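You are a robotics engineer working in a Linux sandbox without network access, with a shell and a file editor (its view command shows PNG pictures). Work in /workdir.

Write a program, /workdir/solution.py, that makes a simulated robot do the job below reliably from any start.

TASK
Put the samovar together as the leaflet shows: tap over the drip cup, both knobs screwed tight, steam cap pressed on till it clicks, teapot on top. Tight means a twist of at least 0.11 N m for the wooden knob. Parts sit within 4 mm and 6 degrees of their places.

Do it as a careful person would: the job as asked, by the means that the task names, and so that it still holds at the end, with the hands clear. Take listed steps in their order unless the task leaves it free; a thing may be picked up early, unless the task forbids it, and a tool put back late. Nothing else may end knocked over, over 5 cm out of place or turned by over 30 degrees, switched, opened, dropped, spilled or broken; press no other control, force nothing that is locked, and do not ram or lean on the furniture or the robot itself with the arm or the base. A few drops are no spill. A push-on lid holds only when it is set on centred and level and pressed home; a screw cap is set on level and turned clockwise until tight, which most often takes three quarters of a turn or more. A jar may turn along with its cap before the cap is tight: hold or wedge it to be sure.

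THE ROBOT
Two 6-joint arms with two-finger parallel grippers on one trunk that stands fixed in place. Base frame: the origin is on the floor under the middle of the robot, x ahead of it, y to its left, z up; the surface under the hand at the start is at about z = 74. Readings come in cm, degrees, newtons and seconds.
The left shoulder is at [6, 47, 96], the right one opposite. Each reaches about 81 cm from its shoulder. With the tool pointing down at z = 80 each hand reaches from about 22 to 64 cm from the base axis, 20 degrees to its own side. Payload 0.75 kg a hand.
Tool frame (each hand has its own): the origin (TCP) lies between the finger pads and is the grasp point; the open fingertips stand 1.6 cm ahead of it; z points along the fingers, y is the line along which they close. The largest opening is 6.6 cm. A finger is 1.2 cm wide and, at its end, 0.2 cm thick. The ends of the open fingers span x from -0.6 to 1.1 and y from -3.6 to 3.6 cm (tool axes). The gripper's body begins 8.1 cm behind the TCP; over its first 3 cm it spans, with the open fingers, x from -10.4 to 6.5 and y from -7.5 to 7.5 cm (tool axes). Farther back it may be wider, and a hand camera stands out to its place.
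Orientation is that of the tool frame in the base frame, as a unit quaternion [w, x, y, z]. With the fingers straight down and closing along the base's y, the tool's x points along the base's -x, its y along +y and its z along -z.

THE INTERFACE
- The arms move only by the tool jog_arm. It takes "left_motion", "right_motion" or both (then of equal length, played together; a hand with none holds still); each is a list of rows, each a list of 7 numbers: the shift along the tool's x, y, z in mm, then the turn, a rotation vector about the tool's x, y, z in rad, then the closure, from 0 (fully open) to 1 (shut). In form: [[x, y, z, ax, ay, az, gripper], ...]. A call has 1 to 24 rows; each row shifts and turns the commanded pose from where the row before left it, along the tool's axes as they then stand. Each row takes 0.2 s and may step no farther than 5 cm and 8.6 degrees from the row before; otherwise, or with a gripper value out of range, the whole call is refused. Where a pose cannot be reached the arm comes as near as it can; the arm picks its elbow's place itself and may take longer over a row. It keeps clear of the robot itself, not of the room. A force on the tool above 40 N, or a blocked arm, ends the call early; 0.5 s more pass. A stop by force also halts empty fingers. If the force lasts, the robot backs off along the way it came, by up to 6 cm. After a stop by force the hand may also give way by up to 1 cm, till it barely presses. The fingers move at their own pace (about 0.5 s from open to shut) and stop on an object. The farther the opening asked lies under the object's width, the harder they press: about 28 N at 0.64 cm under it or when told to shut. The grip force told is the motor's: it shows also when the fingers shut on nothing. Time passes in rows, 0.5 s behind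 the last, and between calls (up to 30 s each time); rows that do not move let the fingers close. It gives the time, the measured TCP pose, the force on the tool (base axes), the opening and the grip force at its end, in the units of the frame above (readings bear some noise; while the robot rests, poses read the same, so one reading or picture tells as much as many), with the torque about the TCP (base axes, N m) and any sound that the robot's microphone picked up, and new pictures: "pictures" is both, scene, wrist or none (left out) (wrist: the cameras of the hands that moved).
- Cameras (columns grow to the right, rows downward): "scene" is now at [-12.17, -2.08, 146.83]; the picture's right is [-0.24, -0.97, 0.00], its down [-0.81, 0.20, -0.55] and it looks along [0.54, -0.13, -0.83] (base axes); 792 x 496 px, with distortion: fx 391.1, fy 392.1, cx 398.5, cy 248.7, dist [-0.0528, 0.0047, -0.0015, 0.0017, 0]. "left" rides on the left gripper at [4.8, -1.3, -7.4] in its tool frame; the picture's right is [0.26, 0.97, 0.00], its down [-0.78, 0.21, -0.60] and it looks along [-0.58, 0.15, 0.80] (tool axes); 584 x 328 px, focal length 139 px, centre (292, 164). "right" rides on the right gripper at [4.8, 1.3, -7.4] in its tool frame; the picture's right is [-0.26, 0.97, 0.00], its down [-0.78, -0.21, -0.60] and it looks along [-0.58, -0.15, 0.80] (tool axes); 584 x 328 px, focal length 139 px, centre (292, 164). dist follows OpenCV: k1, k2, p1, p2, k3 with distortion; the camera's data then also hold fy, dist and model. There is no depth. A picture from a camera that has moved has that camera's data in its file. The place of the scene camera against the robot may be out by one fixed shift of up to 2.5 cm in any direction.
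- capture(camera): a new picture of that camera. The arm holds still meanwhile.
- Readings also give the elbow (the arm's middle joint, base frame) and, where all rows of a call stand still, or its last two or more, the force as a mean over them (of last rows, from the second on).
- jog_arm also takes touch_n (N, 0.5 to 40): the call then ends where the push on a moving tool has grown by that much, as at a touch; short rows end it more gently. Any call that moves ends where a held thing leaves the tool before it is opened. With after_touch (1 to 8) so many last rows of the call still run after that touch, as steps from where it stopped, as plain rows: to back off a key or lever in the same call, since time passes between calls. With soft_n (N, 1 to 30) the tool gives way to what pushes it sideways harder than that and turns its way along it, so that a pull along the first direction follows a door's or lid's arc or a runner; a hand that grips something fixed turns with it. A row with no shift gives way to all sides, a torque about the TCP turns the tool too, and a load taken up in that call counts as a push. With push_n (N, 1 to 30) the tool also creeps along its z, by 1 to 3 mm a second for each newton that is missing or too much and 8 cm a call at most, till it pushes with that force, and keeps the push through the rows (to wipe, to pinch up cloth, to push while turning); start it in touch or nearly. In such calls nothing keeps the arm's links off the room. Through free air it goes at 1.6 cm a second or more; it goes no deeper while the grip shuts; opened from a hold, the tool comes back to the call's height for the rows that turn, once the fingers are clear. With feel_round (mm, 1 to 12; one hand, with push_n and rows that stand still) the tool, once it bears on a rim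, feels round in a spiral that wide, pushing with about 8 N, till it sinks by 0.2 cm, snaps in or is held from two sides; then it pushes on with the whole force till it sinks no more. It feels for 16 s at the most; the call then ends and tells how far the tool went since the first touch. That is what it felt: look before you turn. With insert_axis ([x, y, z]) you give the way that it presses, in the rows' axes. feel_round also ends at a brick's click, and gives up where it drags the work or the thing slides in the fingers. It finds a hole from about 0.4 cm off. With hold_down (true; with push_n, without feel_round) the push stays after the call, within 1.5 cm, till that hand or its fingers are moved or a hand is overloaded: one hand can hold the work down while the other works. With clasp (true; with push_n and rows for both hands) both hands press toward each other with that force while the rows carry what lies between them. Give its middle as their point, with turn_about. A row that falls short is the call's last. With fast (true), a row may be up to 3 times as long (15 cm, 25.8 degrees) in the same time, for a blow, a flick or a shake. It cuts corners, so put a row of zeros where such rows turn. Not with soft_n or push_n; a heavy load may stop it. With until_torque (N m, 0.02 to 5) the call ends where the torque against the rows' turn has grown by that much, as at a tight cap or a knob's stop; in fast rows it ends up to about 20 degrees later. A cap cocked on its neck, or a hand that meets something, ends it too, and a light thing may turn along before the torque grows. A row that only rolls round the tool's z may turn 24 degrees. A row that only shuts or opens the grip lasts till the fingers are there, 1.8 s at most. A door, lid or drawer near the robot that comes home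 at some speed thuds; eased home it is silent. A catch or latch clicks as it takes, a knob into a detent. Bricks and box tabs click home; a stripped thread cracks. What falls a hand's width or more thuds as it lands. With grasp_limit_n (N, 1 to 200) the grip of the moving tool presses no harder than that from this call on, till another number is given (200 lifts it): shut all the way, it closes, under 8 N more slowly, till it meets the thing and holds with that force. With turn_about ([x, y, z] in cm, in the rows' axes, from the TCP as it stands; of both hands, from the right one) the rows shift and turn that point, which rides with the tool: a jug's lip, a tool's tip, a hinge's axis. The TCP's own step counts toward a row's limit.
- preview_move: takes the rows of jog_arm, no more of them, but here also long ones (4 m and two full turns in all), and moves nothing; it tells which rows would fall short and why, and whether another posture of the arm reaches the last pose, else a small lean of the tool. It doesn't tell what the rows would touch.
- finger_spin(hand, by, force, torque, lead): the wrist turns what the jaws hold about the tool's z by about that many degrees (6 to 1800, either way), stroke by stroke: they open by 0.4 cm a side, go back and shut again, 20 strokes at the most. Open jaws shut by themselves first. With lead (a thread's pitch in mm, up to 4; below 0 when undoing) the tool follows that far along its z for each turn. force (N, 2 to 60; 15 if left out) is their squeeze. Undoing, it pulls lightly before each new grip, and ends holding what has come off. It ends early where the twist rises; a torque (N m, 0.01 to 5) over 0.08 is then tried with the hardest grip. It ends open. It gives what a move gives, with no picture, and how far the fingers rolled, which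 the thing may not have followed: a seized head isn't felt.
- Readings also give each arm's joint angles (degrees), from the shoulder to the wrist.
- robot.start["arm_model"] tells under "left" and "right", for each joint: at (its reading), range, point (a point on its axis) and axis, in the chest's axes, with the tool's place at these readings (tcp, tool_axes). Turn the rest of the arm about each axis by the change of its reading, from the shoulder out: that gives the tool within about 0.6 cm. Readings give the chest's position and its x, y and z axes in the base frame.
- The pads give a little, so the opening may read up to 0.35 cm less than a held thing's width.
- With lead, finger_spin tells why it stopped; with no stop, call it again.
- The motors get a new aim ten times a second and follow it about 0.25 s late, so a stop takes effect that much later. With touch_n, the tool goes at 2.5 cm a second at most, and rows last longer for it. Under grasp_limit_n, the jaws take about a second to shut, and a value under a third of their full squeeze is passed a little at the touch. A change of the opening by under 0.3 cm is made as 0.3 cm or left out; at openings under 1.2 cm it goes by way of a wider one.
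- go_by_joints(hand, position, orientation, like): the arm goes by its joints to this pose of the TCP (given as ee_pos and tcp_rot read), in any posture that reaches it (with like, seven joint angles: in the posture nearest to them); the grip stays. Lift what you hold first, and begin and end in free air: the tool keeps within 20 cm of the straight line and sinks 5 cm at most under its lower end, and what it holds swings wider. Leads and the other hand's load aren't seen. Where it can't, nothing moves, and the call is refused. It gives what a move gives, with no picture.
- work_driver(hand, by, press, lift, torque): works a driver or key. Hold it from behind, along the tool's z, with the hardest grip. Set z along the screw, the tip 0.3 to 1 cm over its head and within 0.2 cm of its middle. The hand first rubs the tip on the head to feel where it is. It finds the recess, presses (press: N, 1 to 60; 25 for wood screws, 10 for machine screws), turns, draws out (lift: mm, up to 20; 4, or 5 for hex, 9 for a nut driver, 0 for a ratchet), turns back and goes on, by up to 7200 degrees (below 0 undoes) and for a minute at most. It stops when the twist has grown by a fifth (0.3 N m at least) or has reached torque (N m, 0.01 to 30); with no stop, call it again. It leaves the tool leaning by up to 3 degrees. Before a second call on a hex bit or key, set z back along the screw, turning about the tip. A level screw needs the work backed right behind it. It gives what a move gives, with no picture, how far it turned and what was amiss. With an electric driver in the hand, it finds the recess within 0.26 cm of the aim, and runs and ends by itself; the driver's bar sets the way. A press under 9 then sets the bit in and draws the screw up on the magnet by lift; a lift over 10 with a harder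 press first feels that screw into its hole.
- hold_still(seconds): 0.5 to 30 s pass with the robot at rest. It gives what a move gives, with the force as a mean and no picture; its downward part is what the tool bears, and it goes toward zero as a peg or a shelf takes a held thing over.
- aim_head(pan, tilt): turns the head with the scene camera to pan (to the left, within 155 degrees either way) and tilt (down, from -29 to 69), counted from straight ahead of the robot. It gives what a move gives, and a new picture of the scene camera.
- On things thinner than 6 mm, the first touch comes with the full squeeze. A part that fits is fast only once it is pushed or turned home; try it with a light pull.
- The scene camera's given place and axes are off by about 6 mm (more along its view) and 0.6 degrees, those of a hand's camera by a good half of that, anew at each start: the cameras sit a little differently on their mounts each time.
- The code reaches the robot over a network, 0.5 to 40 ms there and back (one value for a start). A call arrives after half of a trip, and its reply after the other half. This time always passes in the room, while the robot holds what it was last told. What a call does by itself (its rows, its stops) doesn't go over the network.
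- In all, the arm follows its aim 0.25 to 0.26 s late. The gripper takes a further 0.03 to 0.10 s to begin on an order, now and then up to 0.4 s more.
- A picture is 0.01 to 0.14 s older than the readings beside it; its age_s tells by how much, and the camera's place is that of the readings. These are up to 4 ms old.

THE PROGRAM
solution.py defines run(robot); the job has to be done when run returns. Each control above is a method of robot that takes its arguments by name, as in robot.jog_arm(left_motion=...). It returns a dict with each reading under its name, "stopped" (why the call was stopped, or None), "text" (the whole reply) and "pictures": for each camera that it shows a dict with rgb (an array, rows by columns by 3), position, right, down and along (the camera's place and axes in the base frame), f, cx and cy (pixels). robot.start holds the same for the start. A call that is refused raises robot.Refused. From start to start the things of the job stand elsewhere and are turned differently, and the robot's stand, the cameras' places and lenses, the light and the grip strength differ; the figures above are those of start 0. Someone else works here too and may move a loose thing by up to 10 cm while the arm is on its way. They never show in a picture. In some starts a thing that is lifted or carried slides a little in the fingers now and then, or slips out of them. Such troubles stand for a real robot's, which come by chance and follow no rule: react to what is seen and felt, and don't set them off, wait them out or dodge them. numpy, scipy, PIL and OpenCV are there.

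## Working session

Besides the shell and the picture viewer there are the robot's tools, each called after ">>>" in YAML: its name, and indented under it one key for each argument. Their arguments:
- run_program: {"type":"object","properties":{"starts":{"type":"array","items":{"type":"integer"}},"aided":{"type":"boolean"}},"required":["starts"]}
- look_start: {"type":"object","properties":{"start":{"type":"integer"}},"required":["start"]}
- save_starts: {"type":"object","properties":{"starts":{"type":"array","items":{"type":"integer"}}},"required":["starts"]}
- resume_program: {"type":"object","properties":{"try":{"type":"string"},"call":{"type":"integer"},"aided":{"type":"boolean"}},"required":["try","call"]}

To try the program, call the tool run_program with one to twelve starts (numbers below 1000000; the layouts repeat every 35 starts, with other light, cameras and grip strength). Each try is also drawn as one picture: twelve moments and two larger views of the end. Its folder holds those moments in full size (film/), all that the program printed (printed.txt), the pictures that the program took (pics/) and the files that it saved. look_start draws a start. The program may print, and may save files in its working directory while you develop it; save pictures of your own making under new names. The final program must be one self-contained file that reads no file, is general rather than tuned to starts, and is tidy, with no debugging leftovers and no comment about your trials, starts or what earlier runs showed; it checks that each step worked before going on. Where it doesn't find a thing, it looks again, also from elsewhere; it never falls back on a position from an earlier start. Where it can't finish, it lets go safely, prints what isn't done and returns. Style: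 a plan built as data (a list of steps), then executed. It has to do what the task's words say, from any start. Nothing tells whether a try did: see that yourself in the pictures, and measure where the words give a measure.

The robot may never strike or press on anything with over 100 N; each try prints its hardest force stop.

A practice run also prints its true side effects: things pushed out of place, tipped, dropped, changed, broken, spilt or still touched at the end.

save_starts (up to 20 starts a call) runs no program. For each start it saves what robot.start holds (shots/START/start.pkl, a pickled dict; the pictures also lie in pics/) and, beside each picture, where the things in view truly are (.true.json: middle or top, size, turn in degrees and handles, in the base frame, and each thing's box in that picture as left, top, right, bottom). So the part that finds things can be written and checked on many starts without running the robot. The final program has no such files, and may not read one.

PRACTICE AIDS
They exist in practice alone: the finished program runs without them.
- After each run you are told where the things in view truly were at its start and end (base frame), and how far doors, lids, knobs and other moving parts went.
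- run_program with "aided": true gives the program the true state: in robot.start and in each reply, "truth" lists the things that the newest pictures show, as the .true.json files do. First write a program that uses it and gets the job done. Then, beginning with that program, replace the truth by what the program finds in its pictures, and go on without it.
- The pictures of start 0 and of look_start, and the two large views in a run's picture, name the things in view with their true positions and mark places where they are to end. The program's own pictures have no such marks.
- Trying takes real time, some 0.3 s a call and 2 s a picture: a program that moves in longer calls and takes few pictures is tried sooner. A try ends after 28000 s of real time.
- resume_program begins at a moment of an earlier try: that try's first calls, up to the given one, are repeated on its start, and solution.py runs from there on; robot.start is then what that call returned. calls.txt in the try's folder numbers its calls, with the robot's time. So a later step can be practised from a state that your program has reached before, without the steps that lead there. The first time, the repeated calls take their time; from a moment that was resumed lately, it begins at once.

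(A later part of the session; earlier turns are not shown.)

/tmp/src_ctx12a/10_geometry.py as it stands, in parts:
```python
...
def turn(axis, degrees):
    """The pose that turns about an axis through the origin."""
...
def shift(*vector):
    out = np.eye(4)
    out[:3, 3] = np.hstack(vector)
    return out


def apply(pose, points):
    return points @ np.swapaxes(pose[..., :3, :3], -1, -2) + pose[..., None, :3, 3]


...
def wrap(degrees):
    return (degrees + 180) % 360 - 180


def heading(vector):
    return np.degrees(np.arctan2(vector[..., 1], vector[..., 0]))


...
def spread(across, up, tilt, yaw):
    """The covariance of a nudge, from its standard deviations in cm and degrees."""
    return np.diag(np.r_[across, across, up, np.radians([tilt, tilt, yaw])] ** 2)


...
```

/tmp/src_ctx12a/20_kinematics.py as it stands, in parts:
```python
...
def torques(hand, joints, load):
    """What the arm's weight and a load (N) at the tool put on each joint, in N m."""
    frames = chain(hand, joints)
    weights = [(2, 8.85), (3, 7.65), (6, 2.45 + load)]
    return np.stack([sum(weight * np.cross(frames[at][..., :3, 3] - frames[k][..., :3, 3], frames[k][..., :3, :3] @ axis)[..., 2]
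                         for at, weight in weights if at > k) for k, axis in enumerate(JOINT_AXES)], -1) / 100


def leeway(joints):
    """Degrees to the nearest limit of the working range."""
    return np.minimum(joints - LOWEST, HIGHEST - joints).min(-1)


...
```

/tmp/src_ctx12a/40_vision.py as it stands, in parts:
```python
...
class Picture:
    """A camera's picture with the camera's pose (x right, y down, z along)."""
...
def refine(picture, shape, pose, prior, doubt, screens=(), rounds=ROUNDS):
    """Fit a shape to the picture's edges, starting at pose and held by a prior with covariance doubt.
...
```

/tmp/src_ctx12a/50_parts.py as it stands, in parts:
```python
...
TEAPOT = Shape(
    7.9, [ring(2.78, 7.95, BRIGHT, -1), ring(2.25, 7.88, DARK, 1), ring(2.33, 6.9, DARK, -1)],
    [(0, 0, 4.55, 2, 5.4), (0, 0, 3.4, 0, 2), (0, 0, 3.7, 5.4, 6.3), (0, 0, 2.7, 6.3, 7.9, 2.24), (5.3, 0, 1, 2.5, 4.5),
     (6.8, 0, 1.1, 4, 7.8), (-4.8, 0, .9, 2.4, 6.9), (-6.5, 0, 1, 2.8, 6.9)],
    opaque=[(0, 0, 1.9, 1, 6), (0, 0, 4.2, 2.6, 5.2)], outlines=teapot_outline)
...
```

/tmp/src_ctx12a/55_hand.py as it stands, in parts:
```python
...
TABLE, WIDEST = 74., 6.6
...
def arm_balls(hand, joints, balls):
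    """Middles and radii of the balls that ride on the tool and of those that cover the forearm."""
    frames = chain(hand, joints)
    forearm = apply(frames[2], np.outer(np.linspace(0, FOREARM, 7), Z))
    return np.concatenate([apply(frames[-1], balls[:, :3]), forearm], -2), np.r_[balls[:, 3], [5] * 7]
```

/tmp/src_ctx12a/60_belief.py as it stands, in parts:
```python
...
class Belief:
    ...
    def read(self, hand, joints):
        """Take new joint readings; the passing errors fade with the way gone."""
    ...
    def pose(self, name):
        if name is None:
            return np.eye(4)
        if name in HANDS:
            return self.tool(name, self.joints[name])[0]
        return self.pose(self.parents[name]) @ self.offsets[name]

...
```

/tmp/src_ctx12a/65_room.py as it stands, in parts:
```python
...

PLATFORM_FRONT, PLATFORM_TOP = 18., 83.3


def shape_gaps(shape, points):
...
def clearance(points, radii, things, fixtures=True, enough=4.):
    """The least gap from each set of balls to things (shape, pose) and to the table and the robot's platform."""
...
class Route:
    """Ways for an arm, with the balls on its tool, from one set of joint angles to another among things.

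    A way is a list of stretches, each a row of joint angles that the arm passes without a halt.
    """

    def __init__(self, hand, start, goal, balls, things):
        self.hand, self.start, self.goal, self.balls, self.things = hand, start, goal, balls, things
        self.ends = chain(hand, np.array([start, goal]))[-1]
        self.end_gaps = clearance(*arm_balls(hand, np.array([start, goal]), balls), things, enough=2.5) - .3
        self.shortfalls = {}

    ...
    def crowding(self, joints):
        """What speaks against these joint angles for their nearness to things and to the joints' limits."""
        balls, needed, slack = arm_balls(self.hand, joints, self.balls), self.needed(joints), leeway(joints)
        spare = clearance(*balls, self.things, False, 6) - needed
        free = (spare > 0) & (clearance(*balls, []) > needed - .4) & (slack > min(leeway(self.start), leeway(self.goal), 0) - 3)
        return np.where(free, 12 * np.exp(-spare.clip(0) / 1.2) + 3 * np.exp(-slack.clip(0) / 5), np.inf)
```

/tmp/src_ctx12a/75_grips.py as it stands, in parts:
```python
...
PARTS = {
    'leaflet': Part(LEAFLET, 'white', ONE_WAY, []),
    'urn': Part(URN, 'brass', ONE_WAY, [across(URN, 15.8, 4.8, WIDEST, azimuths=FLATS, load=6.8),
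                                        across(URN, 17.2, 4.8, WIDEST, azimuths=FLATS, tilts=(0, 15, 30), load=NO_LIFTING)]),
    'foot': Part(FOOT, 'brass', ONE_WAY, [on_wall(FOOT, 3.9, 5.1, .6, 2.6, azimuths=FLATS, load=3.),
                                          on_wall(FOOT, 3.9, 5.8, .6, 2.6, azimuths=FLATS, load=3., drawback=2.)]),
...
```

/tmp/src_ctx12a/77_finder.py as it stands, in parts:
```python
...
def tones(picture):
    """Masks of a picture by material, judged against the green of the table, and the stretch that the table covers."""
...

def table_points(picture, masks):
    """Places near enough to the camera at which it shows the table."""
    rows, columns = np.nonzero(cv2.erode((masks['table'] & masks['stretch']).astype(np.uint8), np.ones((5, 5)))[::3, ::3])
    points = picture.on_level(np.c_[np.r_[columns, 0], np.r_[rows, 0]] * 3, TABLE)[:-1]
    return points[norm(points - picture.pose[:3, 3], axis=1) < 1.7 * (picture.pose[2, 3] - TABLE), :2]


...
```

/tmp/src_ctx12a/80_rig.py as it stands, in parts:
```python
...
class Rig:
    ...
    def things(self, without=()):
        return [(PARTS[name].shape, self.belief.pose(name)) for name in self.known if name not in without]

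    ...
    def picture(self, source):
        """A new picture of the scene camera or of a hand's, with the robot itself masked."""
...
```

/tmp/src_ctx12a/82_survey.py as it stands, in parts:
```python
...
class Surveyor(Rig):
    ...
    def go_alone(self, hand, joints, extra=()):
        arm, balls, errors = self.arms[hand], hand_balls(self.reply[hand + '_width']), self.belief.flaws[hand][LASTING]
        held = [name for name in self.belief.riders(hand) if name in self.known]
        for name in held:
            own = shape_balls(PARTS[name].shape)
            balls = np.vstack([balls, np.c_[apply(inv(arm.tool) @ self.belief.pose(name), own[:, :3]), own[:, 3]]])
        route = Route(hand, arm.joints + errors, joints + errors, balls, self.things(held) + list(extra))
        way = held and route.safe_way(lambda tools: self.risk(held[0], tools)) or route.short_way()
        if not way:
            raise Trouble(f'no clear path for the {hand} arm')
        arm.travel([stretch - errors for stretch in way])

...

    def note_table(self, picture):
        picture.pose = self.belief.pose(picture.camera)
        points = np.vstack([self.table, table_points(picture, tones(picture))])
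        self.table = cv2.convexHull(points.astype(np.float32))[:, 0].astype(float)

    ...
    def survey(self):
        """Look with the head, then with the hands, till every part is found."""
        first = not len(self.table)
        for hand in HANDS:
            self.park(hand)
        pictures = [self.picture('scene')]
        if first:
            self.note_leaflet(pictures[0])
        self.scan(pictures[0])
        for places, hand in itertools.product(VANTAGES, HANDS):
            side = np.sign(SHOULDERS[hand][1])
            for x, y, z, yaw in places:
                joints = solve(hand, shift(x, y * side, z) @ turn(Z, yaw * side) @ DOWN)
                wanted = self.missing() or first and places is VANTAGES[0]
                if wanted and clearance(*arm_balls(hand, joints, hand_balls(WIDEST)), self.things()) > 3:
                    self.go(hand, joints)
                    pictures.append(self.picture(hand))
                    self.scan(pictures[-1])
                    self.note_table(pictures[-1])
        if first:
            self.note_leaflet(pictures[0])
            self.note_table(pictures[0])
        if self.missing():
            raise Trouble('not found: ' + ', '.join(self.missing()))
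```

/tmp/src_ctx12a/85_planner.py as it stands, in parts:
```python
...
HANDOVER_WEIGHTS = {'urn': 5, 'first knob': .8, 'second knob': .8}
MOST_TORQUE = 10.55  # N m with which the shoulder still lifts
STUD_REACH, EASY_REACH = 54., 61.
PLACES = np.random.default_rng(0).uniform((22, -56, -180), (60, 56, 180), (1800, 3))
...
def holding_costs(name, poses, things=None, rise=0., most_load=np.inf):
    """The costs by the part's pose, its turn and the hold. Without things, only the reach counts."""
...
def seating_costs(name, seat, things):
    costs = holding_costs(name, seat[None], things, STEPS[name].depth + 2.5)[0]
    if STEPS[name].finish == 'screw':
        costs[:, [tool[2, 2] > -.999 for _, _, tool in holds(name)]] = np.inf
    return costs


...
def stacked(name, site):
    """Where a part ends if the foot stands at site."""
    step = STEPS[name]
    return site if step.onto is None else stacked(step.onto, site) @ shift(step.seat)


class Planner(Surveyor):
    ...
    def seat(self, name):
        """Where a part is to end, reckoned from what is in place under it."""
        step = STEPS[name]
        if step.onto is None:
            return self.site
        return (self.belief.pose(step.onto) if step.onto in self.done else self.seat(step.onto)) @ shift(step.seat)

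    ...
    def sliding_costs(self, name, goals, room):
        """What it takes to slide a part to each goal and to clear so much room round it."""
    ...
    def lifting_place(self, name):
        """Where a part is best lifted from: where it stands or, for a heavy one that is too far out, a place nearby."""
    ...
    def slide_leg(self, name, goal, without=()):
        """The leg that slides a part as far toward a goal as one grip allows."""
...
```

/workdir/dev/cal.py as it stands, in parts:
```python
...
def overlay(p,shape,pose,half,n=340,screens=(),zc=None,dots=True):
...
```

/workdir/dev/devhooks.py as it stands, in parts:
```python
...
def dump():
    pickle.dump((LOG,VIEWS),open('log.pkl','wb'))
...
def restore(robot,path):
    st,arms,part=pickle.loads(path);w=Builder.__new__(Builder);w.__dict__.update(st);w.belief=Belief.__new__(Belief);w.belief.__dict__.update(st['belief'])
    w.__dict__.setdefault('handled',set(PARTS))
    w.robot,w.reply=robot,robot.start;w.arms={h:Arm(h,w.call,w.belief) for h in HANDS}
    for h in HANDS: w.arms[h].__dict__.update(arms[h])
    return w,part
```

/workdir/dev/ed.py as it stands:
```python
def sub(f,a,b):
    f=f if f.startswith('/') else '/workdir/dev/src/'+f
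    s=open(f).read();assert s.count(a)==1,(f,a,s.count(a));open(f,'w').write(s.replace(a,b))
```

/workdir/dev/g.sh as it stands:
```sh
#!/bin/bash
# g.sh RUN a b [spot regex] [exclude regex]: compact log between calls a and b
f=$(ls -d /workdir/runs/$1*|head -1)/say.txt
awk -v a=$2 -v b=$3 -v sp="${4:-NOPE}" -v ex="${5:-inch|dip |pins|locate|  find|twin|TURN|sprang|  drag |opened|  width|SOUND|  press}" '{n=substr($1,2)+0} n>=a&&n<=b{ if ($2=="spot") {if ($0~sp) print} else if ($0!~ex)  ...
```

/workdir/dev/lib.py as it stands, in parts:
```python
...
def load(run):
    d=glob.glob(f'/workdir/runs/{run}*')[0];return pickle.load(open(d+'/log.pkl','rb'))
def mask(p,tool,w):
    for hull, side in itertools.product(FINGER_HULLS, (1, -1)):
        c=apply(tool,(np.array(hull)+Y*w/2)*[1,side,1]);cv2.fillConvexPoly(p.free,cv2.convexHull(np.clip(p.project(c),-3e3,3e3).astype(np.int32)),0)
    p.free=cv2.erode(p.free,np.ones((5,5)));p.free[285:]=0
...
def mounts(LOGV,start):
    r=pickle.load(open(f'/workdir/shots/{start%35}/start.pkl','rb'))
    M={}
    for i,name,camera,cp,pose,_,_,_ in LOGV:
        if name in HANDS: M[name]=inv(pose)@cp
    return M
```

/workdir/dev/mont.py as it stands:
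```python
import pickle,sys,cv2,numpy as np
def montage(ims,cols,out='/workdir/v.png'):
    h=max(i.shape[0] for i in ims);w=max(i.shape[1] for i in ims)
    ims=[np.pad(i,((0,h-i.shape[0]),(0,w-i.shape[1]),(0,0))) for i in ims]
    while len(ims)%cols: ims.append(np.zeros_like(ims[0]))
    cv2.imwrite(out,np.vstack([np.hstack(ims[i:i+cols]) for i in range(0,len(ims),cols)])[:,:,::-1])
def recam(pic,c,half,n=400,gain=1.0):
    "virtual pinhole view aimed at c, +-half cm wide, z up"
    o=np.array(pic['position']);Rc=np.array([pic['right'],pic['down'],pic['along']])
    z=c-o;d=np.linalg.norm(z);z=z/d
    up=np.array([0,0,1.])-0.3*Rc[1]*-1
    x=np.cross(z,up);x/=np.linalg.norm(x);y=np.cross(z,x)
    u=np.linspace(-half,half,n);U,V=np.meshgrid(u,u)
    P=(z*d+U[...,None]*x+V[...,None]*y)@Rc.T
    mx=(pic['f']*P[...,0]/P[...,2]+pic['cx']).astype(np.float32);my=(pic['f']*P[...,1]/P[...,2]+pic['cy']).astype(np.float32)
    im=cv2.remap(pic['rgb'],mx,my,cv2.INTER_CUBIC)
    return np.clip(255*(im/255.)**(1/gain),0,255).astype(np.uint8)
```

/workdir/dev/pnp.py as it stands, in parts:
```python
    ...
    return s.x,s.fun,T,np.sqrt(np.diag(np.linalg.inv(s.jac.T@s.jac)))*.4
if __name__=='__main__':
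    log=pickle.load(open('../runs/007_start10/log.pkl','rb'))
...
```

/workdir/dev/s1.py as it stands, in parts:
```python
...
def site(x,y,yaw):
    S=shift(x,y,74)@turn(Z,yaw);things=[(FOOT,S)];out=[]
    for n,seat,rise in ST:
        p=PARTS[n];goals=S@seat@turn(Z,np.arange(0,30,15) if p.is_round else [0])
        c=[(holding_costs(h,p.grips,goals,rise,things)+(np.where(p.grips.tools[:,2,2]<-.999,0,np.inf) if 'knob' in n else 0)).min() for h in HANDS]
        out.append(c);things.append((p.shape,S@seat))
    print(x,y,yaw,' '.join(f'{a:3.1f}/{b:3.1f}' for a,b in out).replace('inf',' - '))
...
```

```bash
cd /workdir/dev; ./g.sh 035_start183 0 365 NOPE "inch|dip |pins|locate|  find|twin|TURN|sprang|  drag |opened|  width|SOUND|  press|turn |settled|poke|sunk|down|safe way|pick|in hand" | head -50; ls ../runs/035_start183
```

```text
[3] STEP foot t 4.7
[17] LEG ash pan right cost 13.3 False [38. -33. 74.] -> [49. -4. 74.] yaw 131 lean 0 tilt 16
[47] placed ash pan [-0.22 -0.25 -0.01 0. -0. 0.16] T c [48.8, -4.4, 75.0] tilt 0 yaw -171.0 be [-0.18 0.39 -0.01]
[47] LEG ash pan left cost 7.4 False [49. -4. 74.] -> [53. 27. 74.] yaw -148 lean 0 tilt 30
[80] placed ash pan [0.08 -0. -0. 0. -0. -0.64] T c [53.1, 27.0, 75.0] tilt 0 yaw -91.0 be [-0.32 0.26 -0.]
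[80] LEG grate left cost 6.1 False [43. 4. 74.] -> [49. 36. 74.] yaw 53 lean 0 tilt 10
[104] placed grate [0.14 -0.18 0. -0.01 -0. 0.06] T c [49.4, 35.5, 75.4] tilt 0 yaw -155.0 be [-0.51 0.29 0.]
[104] LEG first knob left cost 12.8 False [42. 27. 75.] -> [42. 20. 75.] yaw 55 lean 92 tilt 2
[132] placed first knob [-0.29 0.33 -0. 0.01 -0.01 -0.25] T c [41.3, 18.9, 75.2] tilt 92 yaw 155.0 be [-0.97 2.44 -0.01]
[132] LEG first knob left cost 7.6 False [42. 21. 75.] -> [57. 34. 74.] yaw 38 lean 0 tilt 45
[164] placed first knob [-0.07 -0.13 -0. 0.01 -0.01 -0.21] T c [57.7, 33.0, 75.8] tilt 0 yaw -130.0 be [-0.45 0.49 -0.]
[164] LEG second knob right cost 14.4 False [32. -11. 75.] -> [43. 7. 74.] yaw 30 lean 0 tilt 45
[197] placed second knob [-0. 0.01 -0. 0.01 -0. 0.01] T c [43.0, 7.0, 75.8] tilt 0 yaw -150.0 be [-0.37 0.41 -0.]
[197] LEG second knob left cost 6.8 False [43. 7. 74.] -> [55. 54. 74.] yaw -150 lean 0 tilt 0
[231] placed second knob [-0.11 -0.02 -0. 0. -0. 0.05] T c [55.4, 53.4, 75.8] tilt 0 yaw 29.0 be [-0.69 0.48 -0.]
[231] LEG steam cap left cost 7.6 False [40. -4. 74.] -> [60. 25. 74.] yaw 47 lean 0 tilt 20
[261] placed steam cap [0.33 -0.25 0. -0.01 0. -0.34] T c [60.7, 24.1, 75.0] tilt 0 yaw 101.0 be [-0.51 0.54 0.05]
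[261] SLIDE foot left cost 0.4 True [58.57 11.7 73.99] yaw 123 -> [39. 10. 73.99] yaw 93 tilt 20
[287] dragged [0.04 -0.03 0. 0.1 -0. 1.04] T c [45.3, 10.0, 77.1] tilt 0 yaw 94.0 be [-0.38 0.39 -0.]
[287] STEP ash pan t 521.7
[287] LEG ash pan left cost 1.4 True [53. 27. 74.] -> [39. 10. 76.] yaw -176 lean 0 tilt 0
[327] placed ash pan [-0.02 0.01 0. 0.02 -0. 0.01] T c [39.3, 9.6, 77.2] tilt 0 yaw -119.0 be [-0.24 0.42 -0.03]
[327] yaw doubt ash pan 3.141568610176572
[327] misfit ash pan [0.01 0.02 0. -0.02 -0.01 89.55] T c [39.3, 9.6, 77.2] tilt 0 yaw -119.0 be [-0.24 0.42 -0.03]
[327] STEP grate t 583.7
[327] LEG grate left cost 0.7 True [49. 36. 74.] -> [39. 10. 78.] yaw 34 lean 0 tilt 0
[362] placed grate [-0.01 -0.04 0.01 0.02 0.02 -0.06] T c [39.5, 9.4, 79.8] tilt 0 yaw -175.0 be [-0.47 0.51 -0.03]
[362] yaw doubt grate 2.5635370118560474
[362] misfit grate [-0.04 0.01 0.01 0.03 -0.01 -59.75] T c [39.5, 9.4, 79.8] tilt 0 yaw -175.0 be [-0.47 0.51 -0.03]
[362] STEP urn t 625.8
[362] TROUBLE no way leads the urn to its seat
[362] STEP urn t 625.8
[362] TROUBLE no way leads the urn to its seat
[362] STEP urn t 625.8
[362] TROUBLE no way leads the urn to its seat
[362] STEP urn t 625.8
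[362] TROUBLE no way leads the urn to its seat
[362] STEP urn t 625.8
[362] TROUBLE no way leads the urn to its seat
[362] STEP urn t 625.8
[362] TROUBLE no way leads the urn to its seat
[362] STEP urn t 625.8
[362] TROUBLE no way leads the urn to its seat
[362] STEP urn t 625.8
[362] TROUBLE no way leads the urn to its seat
[362] STEP urn t 625.8
[362] TROUBLE no way leads the urn to its seat
[362] STEP urn t 625.8
[362] TROUBLE no way leads the urn to its seat
calls.txt
ck287.pkl
ck3.pkl
ck327.pkl
ck362.pkl
film
film.png
log.pkl
pics
printed.txt
say.txt
solution.py
```

```bash
cd /workdir/dev; grep -n "STEP teapot" ../runs/035_start181/say.txt | head -3; n=$(grep "STEP teapot" ../runs/035_start181/say.txt | head -1 | sed 's/\[//; s/\].*//'); W=200 ./g.sh 035_start181 $n $((n+48)) "teapot  " | head -90
```

```text
1059:[790] STEP teapot t 1175.0
1079:[800] STEP teapot t 1204.1
1172:[842] STEP teapot t 1277.1
[790] turn ring lid True 0.9
[790] turn urn False 0.1
[790] placed crown [0.09 0.1 -0.05 -0.73 0.39 -5.13] T c [36.6, 5.8, 97.4] tilt 0 yaw -56.0 be [-0.27 0.07 -0.02]
[790] yaw doubt crown 1.8310281922296106
[790] misfit crown [-0.14 -0. -0.05 -1.2 -0.28 173.93] T c [36.6, 5.8, 97.4] tilt 0 yaw -56.0 be [-0.27 0.07 -0.02]
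[790] STEP teapot t 1175.0
[790] LEG teapot right cost 1.5 True [47. -47. 74.] -> [36. 6. 98.] yaw -132 lean 0 tilt 40
[793] turn ring lid False -0.0
[797] turn teapot True -0.0
[797] spot teapot ok d18 sh0.69 n126/133 sur1.4 [0.03 -0.33 -0.04] [-0.1 0.2 -0.] tf [0.21 0.07 -0.02] yaw -0 tilt 0
[799] turn teapot False -0.1
[799] spot teapot BAD d16 sh0.44 n167/168 sur0.2 [0.01 -0.05 -0.04] [-0.1 0.1 -0.1] tf [0.26 -0.13 0.] yaw -0 tilt 0
[799] turn teapot False -0.1
[799] spot teapot BAD d16 sh0.45 n167/168 sur0.1 [0. -0.05 -0.03] [0. 0.2 -0.1] tf [0.26 -0.14 -0.01] yaw -0 tilt 0
[799] turn teapot False -4.5
[799] spot teapot ok d16 sh0.46 n160/159 sur0.2 [-0.01 0. -0.04] [0. 0. -5.5] tf [0.25 -0.13 -0.01] yaw 11 tilt 0
[799] TROUBLE the teapot has moved
[800] STEP teapot t 1204.1
[803] turn urn True 5.4
[803] turn ring lid True -5.2
[803] turn teapot False 6.7
[803] spot teapot ok d104 sh0.73 n177/177 sur1.0 [-0.03 0.06 0.02] [0.1 0. 6.9] tf [0.27 -0.17 -0.07] yaw 179 tilt 0
[803] LEG teapot right cost 1.4 True [47. -47. 74.] -> [36. 6. 98.] yaw -131 lean 0 tilt 40
[806] turn ring lid False -0.0
[810] turn teapot True 6.1
[810] spot teapot ok d18 sh0.63 n136/130 sur0.8 [-0.01 -0.17 -0.03] [-0. -0. 6.1] tf [0.26 0.02 -0.02] yaw -1 tilt 0
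[812] turn teapot False -0.2
[812] spot teapot ok d16 sh0.48 n168/167 sur0.1 [-0.01 0.01 -0.02] [-0.1 0. -0.2] tf [0.23 0. -0.03] yaw -0 tilt 0
[814] pick teapot right miss [0.14 0.03 -0.08 0. -0. -0.] [-15.81 38.09 88.96 31.25 80.62 -137.98] T c [47.0, -47.4, 77.9] tilt 0 yaw -55.0 be [-0.21 -0.01 0.05]
[819] turn teapot False -0.2
[819] spot teapot BAD d15 sh0.37 n159/157 sur0.2 [0.02 -0.05 -0.] [0.1 -0.3 0.2] tf [0.2 0.04 0.02] yaw -3 tilt 1
[819] turn teapot False -0.6
[819] spot teapot BAD d15 sh0.36 n159/157 sur0.2 [0.02 -0.06 -0.] [0.1 -0.4 -0.] tf [0.2 0.04 0.02] yaw -3 tilt 1
[820] turn urn True 0.2
[820] turn ring lid True -0.4
[820] turn teapot True -2.6
[820] spot teapot ok d103 sh0.79 n153/145 sur2.7 [-0.1 0.15 0.02] [0.5 -0. -2.4] tf [0.31 -0.16 0.] yaw -1 tilt 1
[820] in hand [0.02 0.05 0.23 0.85 -0.48 1.5] T c [47.3, -47.6, 80.9] tilt 1 yaw -58.0 be [-0.26 0.1 -0.06]
[820] safe way True
[823] turn teapot False 1.2
[823] spot teapot BAD d15 sh0.45 n162/159 sur7.3 [-0.02 -0.07 -0.67] [0.3 -1.2 1.2] tf [0.28 0.17 0.03] yaw 1 tilt 0
[823] turn teapot False 1.1
[823] spot teapot BAD d15 sh0.45 n162/159 sur2.3 [-0.02 -0.07 -0.67] [0.3 -1.2 1.1] tf [0.28 0.17 0.03] yaw 1 tilt 0
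[824] turn urn True 0.0
[824] turn ring lid True -0.4
[824] TROUBLE the teapot does not hang as it was taken
[825] safe way True
[828] turn teapot False 1.4
[828] spot teapot ok d15 sh0.48 n162/159 sur6.4 [0.03 -0.04 -0.67] [1.1 -0.6 1.4] tf [0.35 -0.11 0.08] yaw 0 tilt 1
[830] turn teapot True 1.6
[830] spot teapot ok d15 sh0.48 n162/159 sur2.5 [0.03 0.04 -0.1] [0. -0.2 1.5] tf [0.37 0.02 0.02] yaw 0 tilt 1
[833] settled [0.23 0.15 0.52 0.35 -0.64 0.25] T c [52.8, -6.7, 78.4] tilt 1 yaw -88.0 be [-0.33 -0.08 0.07]
[838] down [0.04 -0.02 0.06 -0.1 0.02 -0.04]
```

```bash
cd /workdir/dev; cat views.py; python3 views.py 035_start181 797:teapot 799:teapot 819:teapot 823:teapot
```

```text
# views.py RUN call[:name] ... : raw picture (call) or overlay (call:name)
exec(open('lib.py').read())
L,V=load(sys.argv[1]);ims=[]
for a in sys.argv[2:]:
    i,_,n=a.partition(':');i=int(i)
    vs=[v for v in V if v[0]==i and (not n or v[1].startswith(n) or v[1].endswith(n))]
    r=L[i-1][2];h=vs[0][2].split()[0] if vs else list(r['pictures'])[0]
    if not n:
        im=r['pictures'][h]['rgb'];im=np.clip(255*(im/255.)**.75,0,255).astype(np.uint8);ims+=[cv2.resize(im[:300,0:300],(300,300)),im[:300,284:584]] if h!='scene' else [im[100:400,100:400],im[100:400,400:700]];continue
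    _,name,camera,cp,pose,others,good,share=vs[-1];p=Picture(r['pictures'][h],cp)
    if h!='scene':
        M=mounts(V,0);mask(p,cp@inv(M[h]),r[h+'_width'])
    im=overlay(p,PARTS[name].shape,pose,300,[(PARTS[n].shape,g) for n,g in others]);cv2.putText(im,f'{i} {name} {share:.2f}',(2,12),0,.45,(255,255,255));ims.append(im)
montage(ims,4)
```

View /workdir/v.png

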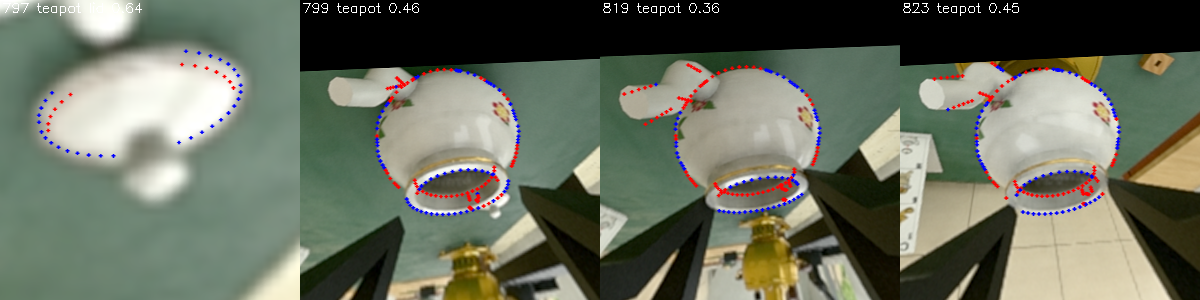

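```bash
cd /workdir/dev; cat > /tmp/e.py <<'E'
from ed import sub
sub('65_room.py','''    """Ways for an arm, with the balls on its tool, from one set of joint angles to another among things.
''','''    """Ways for an arm, with the balls and the load (N) on its tool, from one set of joint angles to another among things.
''')
sub('65_room.py','''    def __init__(self, hand, start, goal, balls, things):
        self.hand, self.start, self.goal, self.balls, self.things = hand, start, goal, balls, things
''','''    def __init__(self, hand, start, goal, balls, load, things):
        self.hand, self.start, self.goal, self.balls, self.load, self.things = hand, start, goal, balls, load, things
''')
sub('65_room.py','''        """What speaks against these joint angles for their nearness to things and to the joints' limits."""
        balls, needed, slack = arm_balls(self.hand, joints, self.balls), self.needed(joints), leeway(joints)
        spare = clearance(*balls, self.things, False, 6) - needed
        free = (spare > 0) & (clearance(*balls, []) > needed - .4) & (slack > min(leeway(self.start), leeway(self.goal), 0) - 3)
        return np.where(free, 12 * np.exp(-spare.clip(0) / 1.2) + 3 * np.exp(-slack.clip(0) / 5), np.inf)
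''','''        """What speaks against these joint angles for their nearness to things, to the joints' limits and to the shoulder's."""
        balls, needed, slack = arm_balls(self.hand, joints, self.balls), self.needed(joints), leeway(joints)
        spare, ends = clearance(*balls, self.things, False, 6) - needed, np.array([self.start, self.goal])
        strength = torques(self.hand, ends, self.load)[:, 1].max(initial=MOST_TORQUE) - torques(self.hand, joints, self.load)[..., 1]
        free = (spare > 0) & (clearance(*balls, []) > needed - .4) & (slack > leeway(ends).min(initial=0) - 3) & (strength > -.05)
        return np.where(free, 12 * np.exp(-spare.clip(0) / 1.2) + 3 * np.exp(-slack.clip(0) / 5) + 3 * np.exp(-strength.clip(0) / .3), np.inf)
''')
sub('65_room.py','''PLATFORM_FRONT, PLATFORM_TOP = 18., 83.3
''','''PLATFORM_FRONT, PLATFORM_TOP = 18., 83.3
MOST_TORQUE = 10.55  # N m with which the shoulder still lifts
''')
sub('85_planner.py','''MOST_TORQUE = 10.55  # N m with which the shoulder still lifts
''','')
sub('82_survey.py','balls, self.things(held) + list(extra))','balls, arm.load, self.things(held) + list(extra))')
E
python3 /tmp/e.py 2>&1 || (cp /tmp/e.py e_.py; python3 e_.py); cat ed.py; cat p2.sh paper2.py | head -80
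```

```text
Traceback (most recent call last):
  File "/tmp/e.py", line 1, in <module>
    from ed import sub
ModuleNotFoundError: No module named 'ed'
def sub(f,a,b):
    f=f if f.startswith('/') else '/workdir/dev/src/'+f
    s=open(f).read();assert s.count(a)==1,(f,a,s.count(a));open(f,'w').write(s.replace(a,b))
export OMP_NUM_THREADS=1 OPENBLAS_NUM_THREADS=1; (python3 paper2.py $(seq 0 6 34) > /tmp/p0 2>/tmp/e0 & python3 paper2.py $(seq 3 6 34) > /tmp/p1 2>/tmp/e1; wait); sort -n /tmp/p0 /tmp/p1 | cut -c1-130; tail -n 4 /tmp/e0 /tmp/e1
python3 - <<'P'
import pickle,numpy as np,collections
R=pickle.load(open('/tmp/R0.pkl','rb'))+pickle.load(open('/tmp/R3.pkl','rb'))
for n in dict.fromkeys(r[0] for r in R):
    q=[r for r in R if r[0]==n];A=np.array([r[2:7] for r in q])
    print(n,dict(collections.Counter(r[1][-5:] for r in q)),'over,detour,lean,cpu,margin mean',A.mean(0).round(1),'max',A.max(0).round(1)[:4],A.min(0)[4].round())
P
s=open('paper.py').read()
s=s.replace("    def carry(s,name,leg):\n","""    def carry(s,name,leg):
        h=leg.hand;a=solve(h,raised(s.belief.pose(name)@leg.grip,3));b=solve(h,raised(leg.goal@leg.grip,2.5+STEPS[name].depth*leg.final))
        s.belief.joints[h]=a;s.belief.enter(name,inv(leg.grip),np.eye(6)*1e-6,h);s.reply={h+'_width':leg.grips.width}
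        def tr(way):
            J=np.vstack(way);P=chain(h,J)[-1]@inv(leg.grip);d=norm(np.diff(P[:,:3,3],axis=0),axis=1)
            R.append((name,MSG[-1],P[:,2,3].max()-max(P[0,2,3],P[-1,2,3]),d.sum()/max(norm(P[0,:3,3]-P[-1,:3,3]),10),max(lean(p) for p in P)-max(lean(P[0]),lean(P[-1])),time.process_time()-t,s.table_margins(P[:,None,:3,3]).min(),P[:,:3,3]))
        s.arms[h].travel=tr;t=time.process_time();s.go_alone(h,b)
""").replace("def say(*a): pass\n","MSG=[];R=[]\ndef say(*a): MSG.append(' '.join(map(str,a)).strip())\n")
exec(s)
pickle.dump(R,open(f'/tmp/R{sys.argv[1]}.pkl','wb'))
```

```bash
cd /workdir/dev; cat > off.py <<'E'
# helper: offline Builder from a checkpoint
exec(open('lib.py').read())
def offline(run,n):
    d=glob.glob(f'/workdir/runs/{run}*')[0]
    class R: start={'left_width':6.6,'right_width':6.6}
    return restore(R,open(f'{d}/ck{n}.pkl','rb').read())[0]
E
cat > t1.py <<'E'
exec(open('off.py').read())
for n in (3,362):
    w=offline('035_start183',n)
    if n==3: continue
    p=w.belief.pose('urn');print(p[:3,3],heading(p[:3,0]))
    g=w.lifting_place('urn');print('lift at',g[:3,3])
    steps = np.array([(0, 0, 0)] + list(itertools.product(range(-20, 1, 2), range(-8, 9, 2), [0])))
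    goals = np.array([shift(step) @ p for step in steps])
    c=holding_costs('urn', goals).min((1, 2));print(c[1:].reshape(11,9))
    print(w.sliding_costs('urn',goals[1:],-np.inf).reshape(11,9))
    print('seat cost',seating_costs('urn',w.seat('urn'),w.things(['urn'])).min(), w.site[:3,3], w.seat('urn')[:3,3])
    print(seating_costs('urn',stacked('urn',w.site),w.things(['urn'])).min())
    print(w.slide_leg('urn',g).cost)
E
python3 t1.py
```

```text
[69.58 42.33 73.99] -162.69039496242473
lift at [69.58 42.33 73.99]
[[0.07 0.06 0.05 0.05 0.05 0.04 0.04 0.04 0.04]
 [0.14 0.11 0.09 0.08 0.08 0.07 0.07 0.07 0.07]
 [0.25 0.23 0.21 0.19 0.17 0.16 0.15 0.15 0.16]
 [0.45 0.38 0.33 0.3  0.28 0.26 0.26 0.26 0.26]
 [0.73 0.66 0.61 0.59 0.56 0.53 0.51 0.51 0.53]
 [1.44 1.19 1.03 0.92 0.86 0.82 0.8  0.8  0.82]
 [2.23 1.98 1.81 1.7  1.63 1.6  1.61 1.67 1.71]
 [4.28 3.74 3.36 3.1  2.94 2.88 2.85 2.87 2.94]
 [ inf  inf  inf  inf  inf  inf  inf  inf  inf]
 [ inf  inf  inf  inf  inf  inf  inf  inf  inf]
 [ inf  inf  inf  inf  inf  inf  inf  inf  inf]]
[[ 8. 88. 88. 88. 88. 88.  8. inf inf]
 [ 8.  8.  8.  8.  8. inf inf inf inf]
 [ 8.  8.  8. inf inf inf inf inf inf]
 [ 8. inf inf inf inf inf inf inf inf]
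 [inf inf inf inf inf inf inf inf inf]
 [inf inf inf inf inf inf inf inf inf]
 [inf inf inf inf inf inf inf inf inf]
 [inf inf inf inf inf inf inf inf inf]
 [inf inf inf inf inf inf inf inf inf]
 [inf inf inf inf inf inf inf inf inf]
 [inf inf inf inf  0. inf inf inf inf]]
seat cost 0.2571237719032159 [39.04  9.97 74.  ] [39.04  9.95 79.36]
0.2557618192694903
0.3587624239350626
```

```bash
cd /workdir/dev; cat > t1.py <<'E'
exec(open('off.py').read())
w=offline('035_start183',362);print(w.table.round(0).tolist())
import os
for d in sorted(glob.glob('/workdir/runs/03[45]_*')):
    ck=sorted(int(os.path.basename(f)[2:-4]) for f in glob.glob(d+'/ck*.pkl'))
    w=offline(os.path.basename(d),ck[1]);print(d[-3:],w.table.min(0).round(),w.table.max(0).round(),w.belief.pose('key block')[:2,3].round(), 'leaflet' in w.known and w.belief.pose('leaflet')[:2,3], 'corner', (w.table@[1,1]).max().round())
E
python3 t1.py; python3 - <<'E'
import glob
print(sorted(glob.glob('/workdir/runs/035_start183/pics/*'))[:12])
E
```

```text
[[89.0, 13.0], [87.0, 22.0], [86.0, 27.0], [84.0, 32.0], [83.0, 35.0], [68.0, 62.0], [61.0, 69.0], [60.0, 70.0], [44.0, 70.0], [33.0, 70.0], [32.0, 70.0], [31.0, 70.0], [30.0, 58.0], [31.0, -56.0], [31.0, -57.0], [34.0, -57.0], [72.0, -56.0], [73.0, -55.0], [74.0, -55.0], [77.0, -53.0], [78.0, -48.0], [79.0, -45.0], [89.0, -1.0]]
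157 [ 25. -62.] [90. 64.] [35. 36.] [ 80. -30.] corner 132.0
160 [ 31. -62.] [90. 65.] [41. 36.] [ 81. -34.] corner 131.0
161 [ 21. -52.] [90. 75.] [29. 47.] [ 76. -22.] corner 134.0
162 [ 22. -62.] [89. 65.] [31. 36.] [ 81. -30.] corner 131.0
163 [ 26. -72.] [92. 55.] [36. 26.] [ 82. -32.] corner 130.0
164 [ 17. -53.] [86. 74.] [25. 46.] [ 73. -18.] corner 135.0
165 [ 20. -57.] [90. 69.] [30. 41.] [ 74. -30.] corner 131.0
166 [ 21. -57.] [90. 70.] [30. 41.] [ 79. -18.] corner 132.0
167 [ 26. -52.] [89. 74.] [35. 46.] [ 81. -18.] corner 131.0
168 [ 20. -62.] [89. 64.] [30. 36.] [ 75. -34.] corner 131.0
169 [ 17. -62.] [85. 64.] [25. 36.] [ 71. -26.] corner 132.0
170 [ 21. -63.] [90. 64.] [30. 36.] [ 78. -30.] corner 132.0
171 [ 23. -48.] [88. 79.] [31. 51.] [ 76. -16.] corner 132.0
172 [ 26. -72.] [90. 55.] [35. 26.] [ 82. -40.] corner 128.0
174 [ 22. -57.] [87. 69.] [30. 41.] [ 81. -24.] corner 128.0
175 [ 22. -67.] [88. 59.] [31. 31.] [ 77. -30.] corner 131.0
176 [ 30. -58.] [88. 69.] [40. 41.] [ 90. -18.] corner 130.0
178 [ 21. -67.] [90. 60.] [30. 31.] [ 78. -34.] corner 131.0
179 [ 21. -57.] [89. 70.] [30. 41.] [ 74. -30.] corner 131.0
180 [ 22. -63.] [90. 63.] [30. 36.] [ 79. -24.] corner 132.0
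181 [ 26. -62.] [89. 65.] [35. 36.] [ 83. -32.] corner 129.0
183 [ 30. -57.] [89. 70.] [39. 41.] [ 91. -24.] corner 130.0
187 [ 20. -63.] [90. 64.] [30. 36.] [ 77. -20.] corner 132.0
192 [ 26. -62.] [88. 64.] [35. 36.] [ 81. -28.] corner 130.0
['/workdir/runs/035_start183/pics/000_left.json', '/workdir/runs/035_start183/pics/000_left.png', '/workdir/runs/035_start183/pics/000_right.json', '/workdir/runs/035_start183/pics/000_right.png', '/workdir/runs/035_start183/pics/000_scene.json', '/workdir/runs/035_start183/pics/000_scene.png', '/workdir/runs/035_start183/pics/003_scene.json', '/workdir/runs/035_start183/pics/003_scene.png', '/workdir/runs/035_start183/pics/004_scene.json', '/workdir/runs/035_start183/pics/004_scene.png', '/workdir/runs/035_start183/pics/008_left.json', '/workdir/runs/035_start183/pics/008_left.png']
```

```bash
cd /workdir/dev; cat > e_.py <<'E'
from ed import sub
sub('77_finder.py','''def table_points(picture, masks):
    """Places near enough to the camera at which it shows the table."""''','''def table_points(picture, masks, reach):
    """Places at which a picture shows the table, up to reach times as far from the camera as that is high."""''')
sub('77_finder.py','< 1.7 * (picture.pose[2, 3] - TABLE)','< reach * (picture.pose[2, 3] - TABLE)')
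sub('82_survey.py','def note_table(self, picture):','def note_table(self, picture, reach):')
sub('82_survey.py','table_points(picture, tones(picture))','table_points(picture, tones(picture), reach)')
sub('82_survey.py','self.note_table(pictures[-1])','self.note_table(pictures[-1], 1.7)')
sub('82_survey.py','self.note_table(pictures[0])','self.note_table(pictures[0], 2.1)')
E
python3 e_.py; grep -n "table_points\|note_table" *.py | head
cat > tp0.py <<'E'
# collect teapot views
exec(open('lib.py').read())
out=[]
for d in sorted(glob.glob('/workdir/runs/03[45]_*')):
    try: L,V=pickle.load(open(d+'/log.pkl','rb'))
    except: continue
    M=mounts(V,0);seen={}
    for v in V:
        if v[1]=='teapot': seen[v[0]]=v
    for i,v in seen.items():
        r=L[i-1][2];h=v[2].split()[0];t=[t for t in r['truth'] if t['name']=='small teapot']
        if not t: continue
        dist=norm(v[4][:3,3]-v[3][:3,3])
        if dist<26 or t[0]['centre'][2]>100 or t[0]['tilt']>10:
            out.append(dict(run=d[-12:],i=i,h=h,pic=r['pictures'][h],cp=v[3],pose=v[4],others=v[5],share=v[7],good=v[6],t=t[0],truth=r['truth'],tool=None if h=='scene' else v[3]@inv(M[h]),w=r.get(h+'_width'),d=dist))
pickle.dump(out,open('/tmp/tp.pkl','wb'));print(len(out))
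for k,o in enumerate(out):
    e=apply(inv(o['pose']),o['cp'][None,:3,3])[0]
    if o['h']!='scene' and o['d']<17 and k%3==0: print(k,o['run'][-3:],o['i'],'az %.0f el %.0f'%(heading(e),np.degrees(np.arctan2(e[2]-6,norm(e[:2])))),'sh %.2f'%o['share'],end=' | ')
E
python3 tp0.py
```

```text
e_.py:2:sub('77_finder.py','''def table_points(picture, masks):
e_.py:3:    """Places near enough to the camera at which it shows the table."""''','''def table_points(picture, masks, reach):
e_.py:6:sub('82_survey.py','def note_table(self, picture):','def note_table(self, picture, reach):')
e_.py:7:sub('82_survey.py','table_points(picture, tones(picture))','table_points(picture, tones(picture), reach)')
e_.py:8:sub('82_survey.py','self.note_table(pictures[-1])','self.note_table(pictures[-1], 1.7)')
e_.py:9:sub('82_survey.py','self.note_table(pictures[0])','self.note_table(pictures[0], 2.1)')
459
6 160 791 az -22 el 46 sh 0.61 | 63 162 778 az -25 el 39 sh 0.55 | 81 164 764 az -173 el 48 sh 0.68 | 90 164 806 az 58 el 57 sh 0.74 | 111 165 819 az -25 el 37 sh 0.55 | 129 166 869 az -24 el 38 sh 0.53 | 147 167 759 az -52 el 38 sh 0.61 | 150 167 774 az -52 el 38 sh 0.63 | 180 168 808 az -57 el 52 sh 0.67 | 183 168 853 az 3 el 46 sh 0.63 | 186 168 866 az 3 el 39 sh 0.55 | 198 170 49 az 51 el 0 sh 0.20 | 246 172 942 az -145 el 40 sh 0.61 | 264 174 789 az -25 el 40 sh 0.57 | 309 178 513 az 133 el 34 sh 0.56 | 318 178 564 az 123 el 36 sh 0.48 | 330 178 1001 az -23 el 38 sh 0.52 | 381 181 823 az -23 el 33 sh 0.45 | 387 181 860 az -22 el 28 sh 0.40 | 390 181 871 az -22 el 28 sh 0.40 | 393 181 892 az -23 el 36 sh 0.52 | 396 181 908 az -22 el 27 sh 0.42 | 402 181 943 az -22 el 28 sh 0.39 | 408 181 981 az -23 el 28 sh 0.41 | 411 181 992 az -23 el 28 sh 0.41 | 414 181 1011 az -23 el 34 sh 0.49 | 417 181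 1029 az -23 el 27 sh 0.40 | 423 181 1063 az -23 el 31 sh 0.42 | 429 181 1095 az -23 el 28 sh 0.41 | 432 181 1106 az -24 el 28 sh 0.41 | 444 187 831 az -54 el 39 sh 0.55 | 
```

```bash
cd /workdir/dev; cat > tp1.py <<'E'
exec(open('lib.py').read())
O=pickle.load(open('/tmp/tp.pkl','rb'))
def pic(o):
    p=Picture(o['pic'],o['cp'])
    if o['h']!='scene': mask(p,o['tool'],o['w'])
    return p
def scr(o): return [(PARTS[n].shape,g) for n,g in o['others']]
def tp(o): return o['pose']@turn(Z,wrap(o['t']['yaw']-heading(o['pose'][:3,0])))
if __name__=='__main__' and len(sys.argv)>1:
    ims=[]
    for k in map(int,sys.argv[1:]):
        o=O[k];p=pic(o);pose,_,sh,n=refine(p,TEAPOT,tp(o),tp(o),spread(.3,.3,1,.5),scr(o))
        im=overlay(p,TEAPOT,pose,480,scr(o));cv2.putText(im,f'{k} {sh:.2f} {n}',(2,12),0,.45,(255,255,255));ims.append(im)
    montage(ims,4)
E
cat mont.py; python3 tp1.py 6 81 90 147 183 246 309 390
```

```text
import pickle,sys,cv2,numpy as np
def montage(ims,cols,out='/workdir/v.png'):
    h=max(i.shape[0] for i in ims);w=max(i.shape[1] for i in ims)
    ims=[np.pad(i,((0,h-i.shape[0]),(0,w-i.shape[1]),(0,0))) for i in ims]
    while len(ims)%cols: ims.append(np.zeros_like(ims[0]))
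    cv2.imwrite(out,np.vstack([np.hstack(ims[i:i+cols]) for i in range(0,len(ims),cols)])[:,:,::-1])
def recam(pic,c,half,n=400,gain=1.0):
    "virtual pinhole view aimed at c, +-half cm wide, z up"
    o=np.array(pic['position']);Rc=np.array([pic['right'],pic['down'],pic['along']])
    z=c-o;d=np.linalg.norm(z);z=z/d
    up=np.array([0,0,1.])-0.3*Rc[1]*-1
    x=np.cross(z,up);x/=np.linalg.norm(x);y=np.cross(z,x)
    u=np.linspace(-half,half,n);U,V=np.meshgrid(u,u)
    P=(z*d+U[...,None]*x+V[...,None]*y)@Rc.T
    mx=(pic['f']*P[...,0]/P[...,2]+pic['cx']).astype(np.float32);my=(pic['f']*P[...,1]/P[...,2]+pic['cy']).astype(np.float32)
    im=cv2.remap(pic['rgb'],mx,my,cv2.INTER_CUBIC)
    return np.clip(255*(im/255.)**(1/gain),0,255).astype(np.uint8)
```

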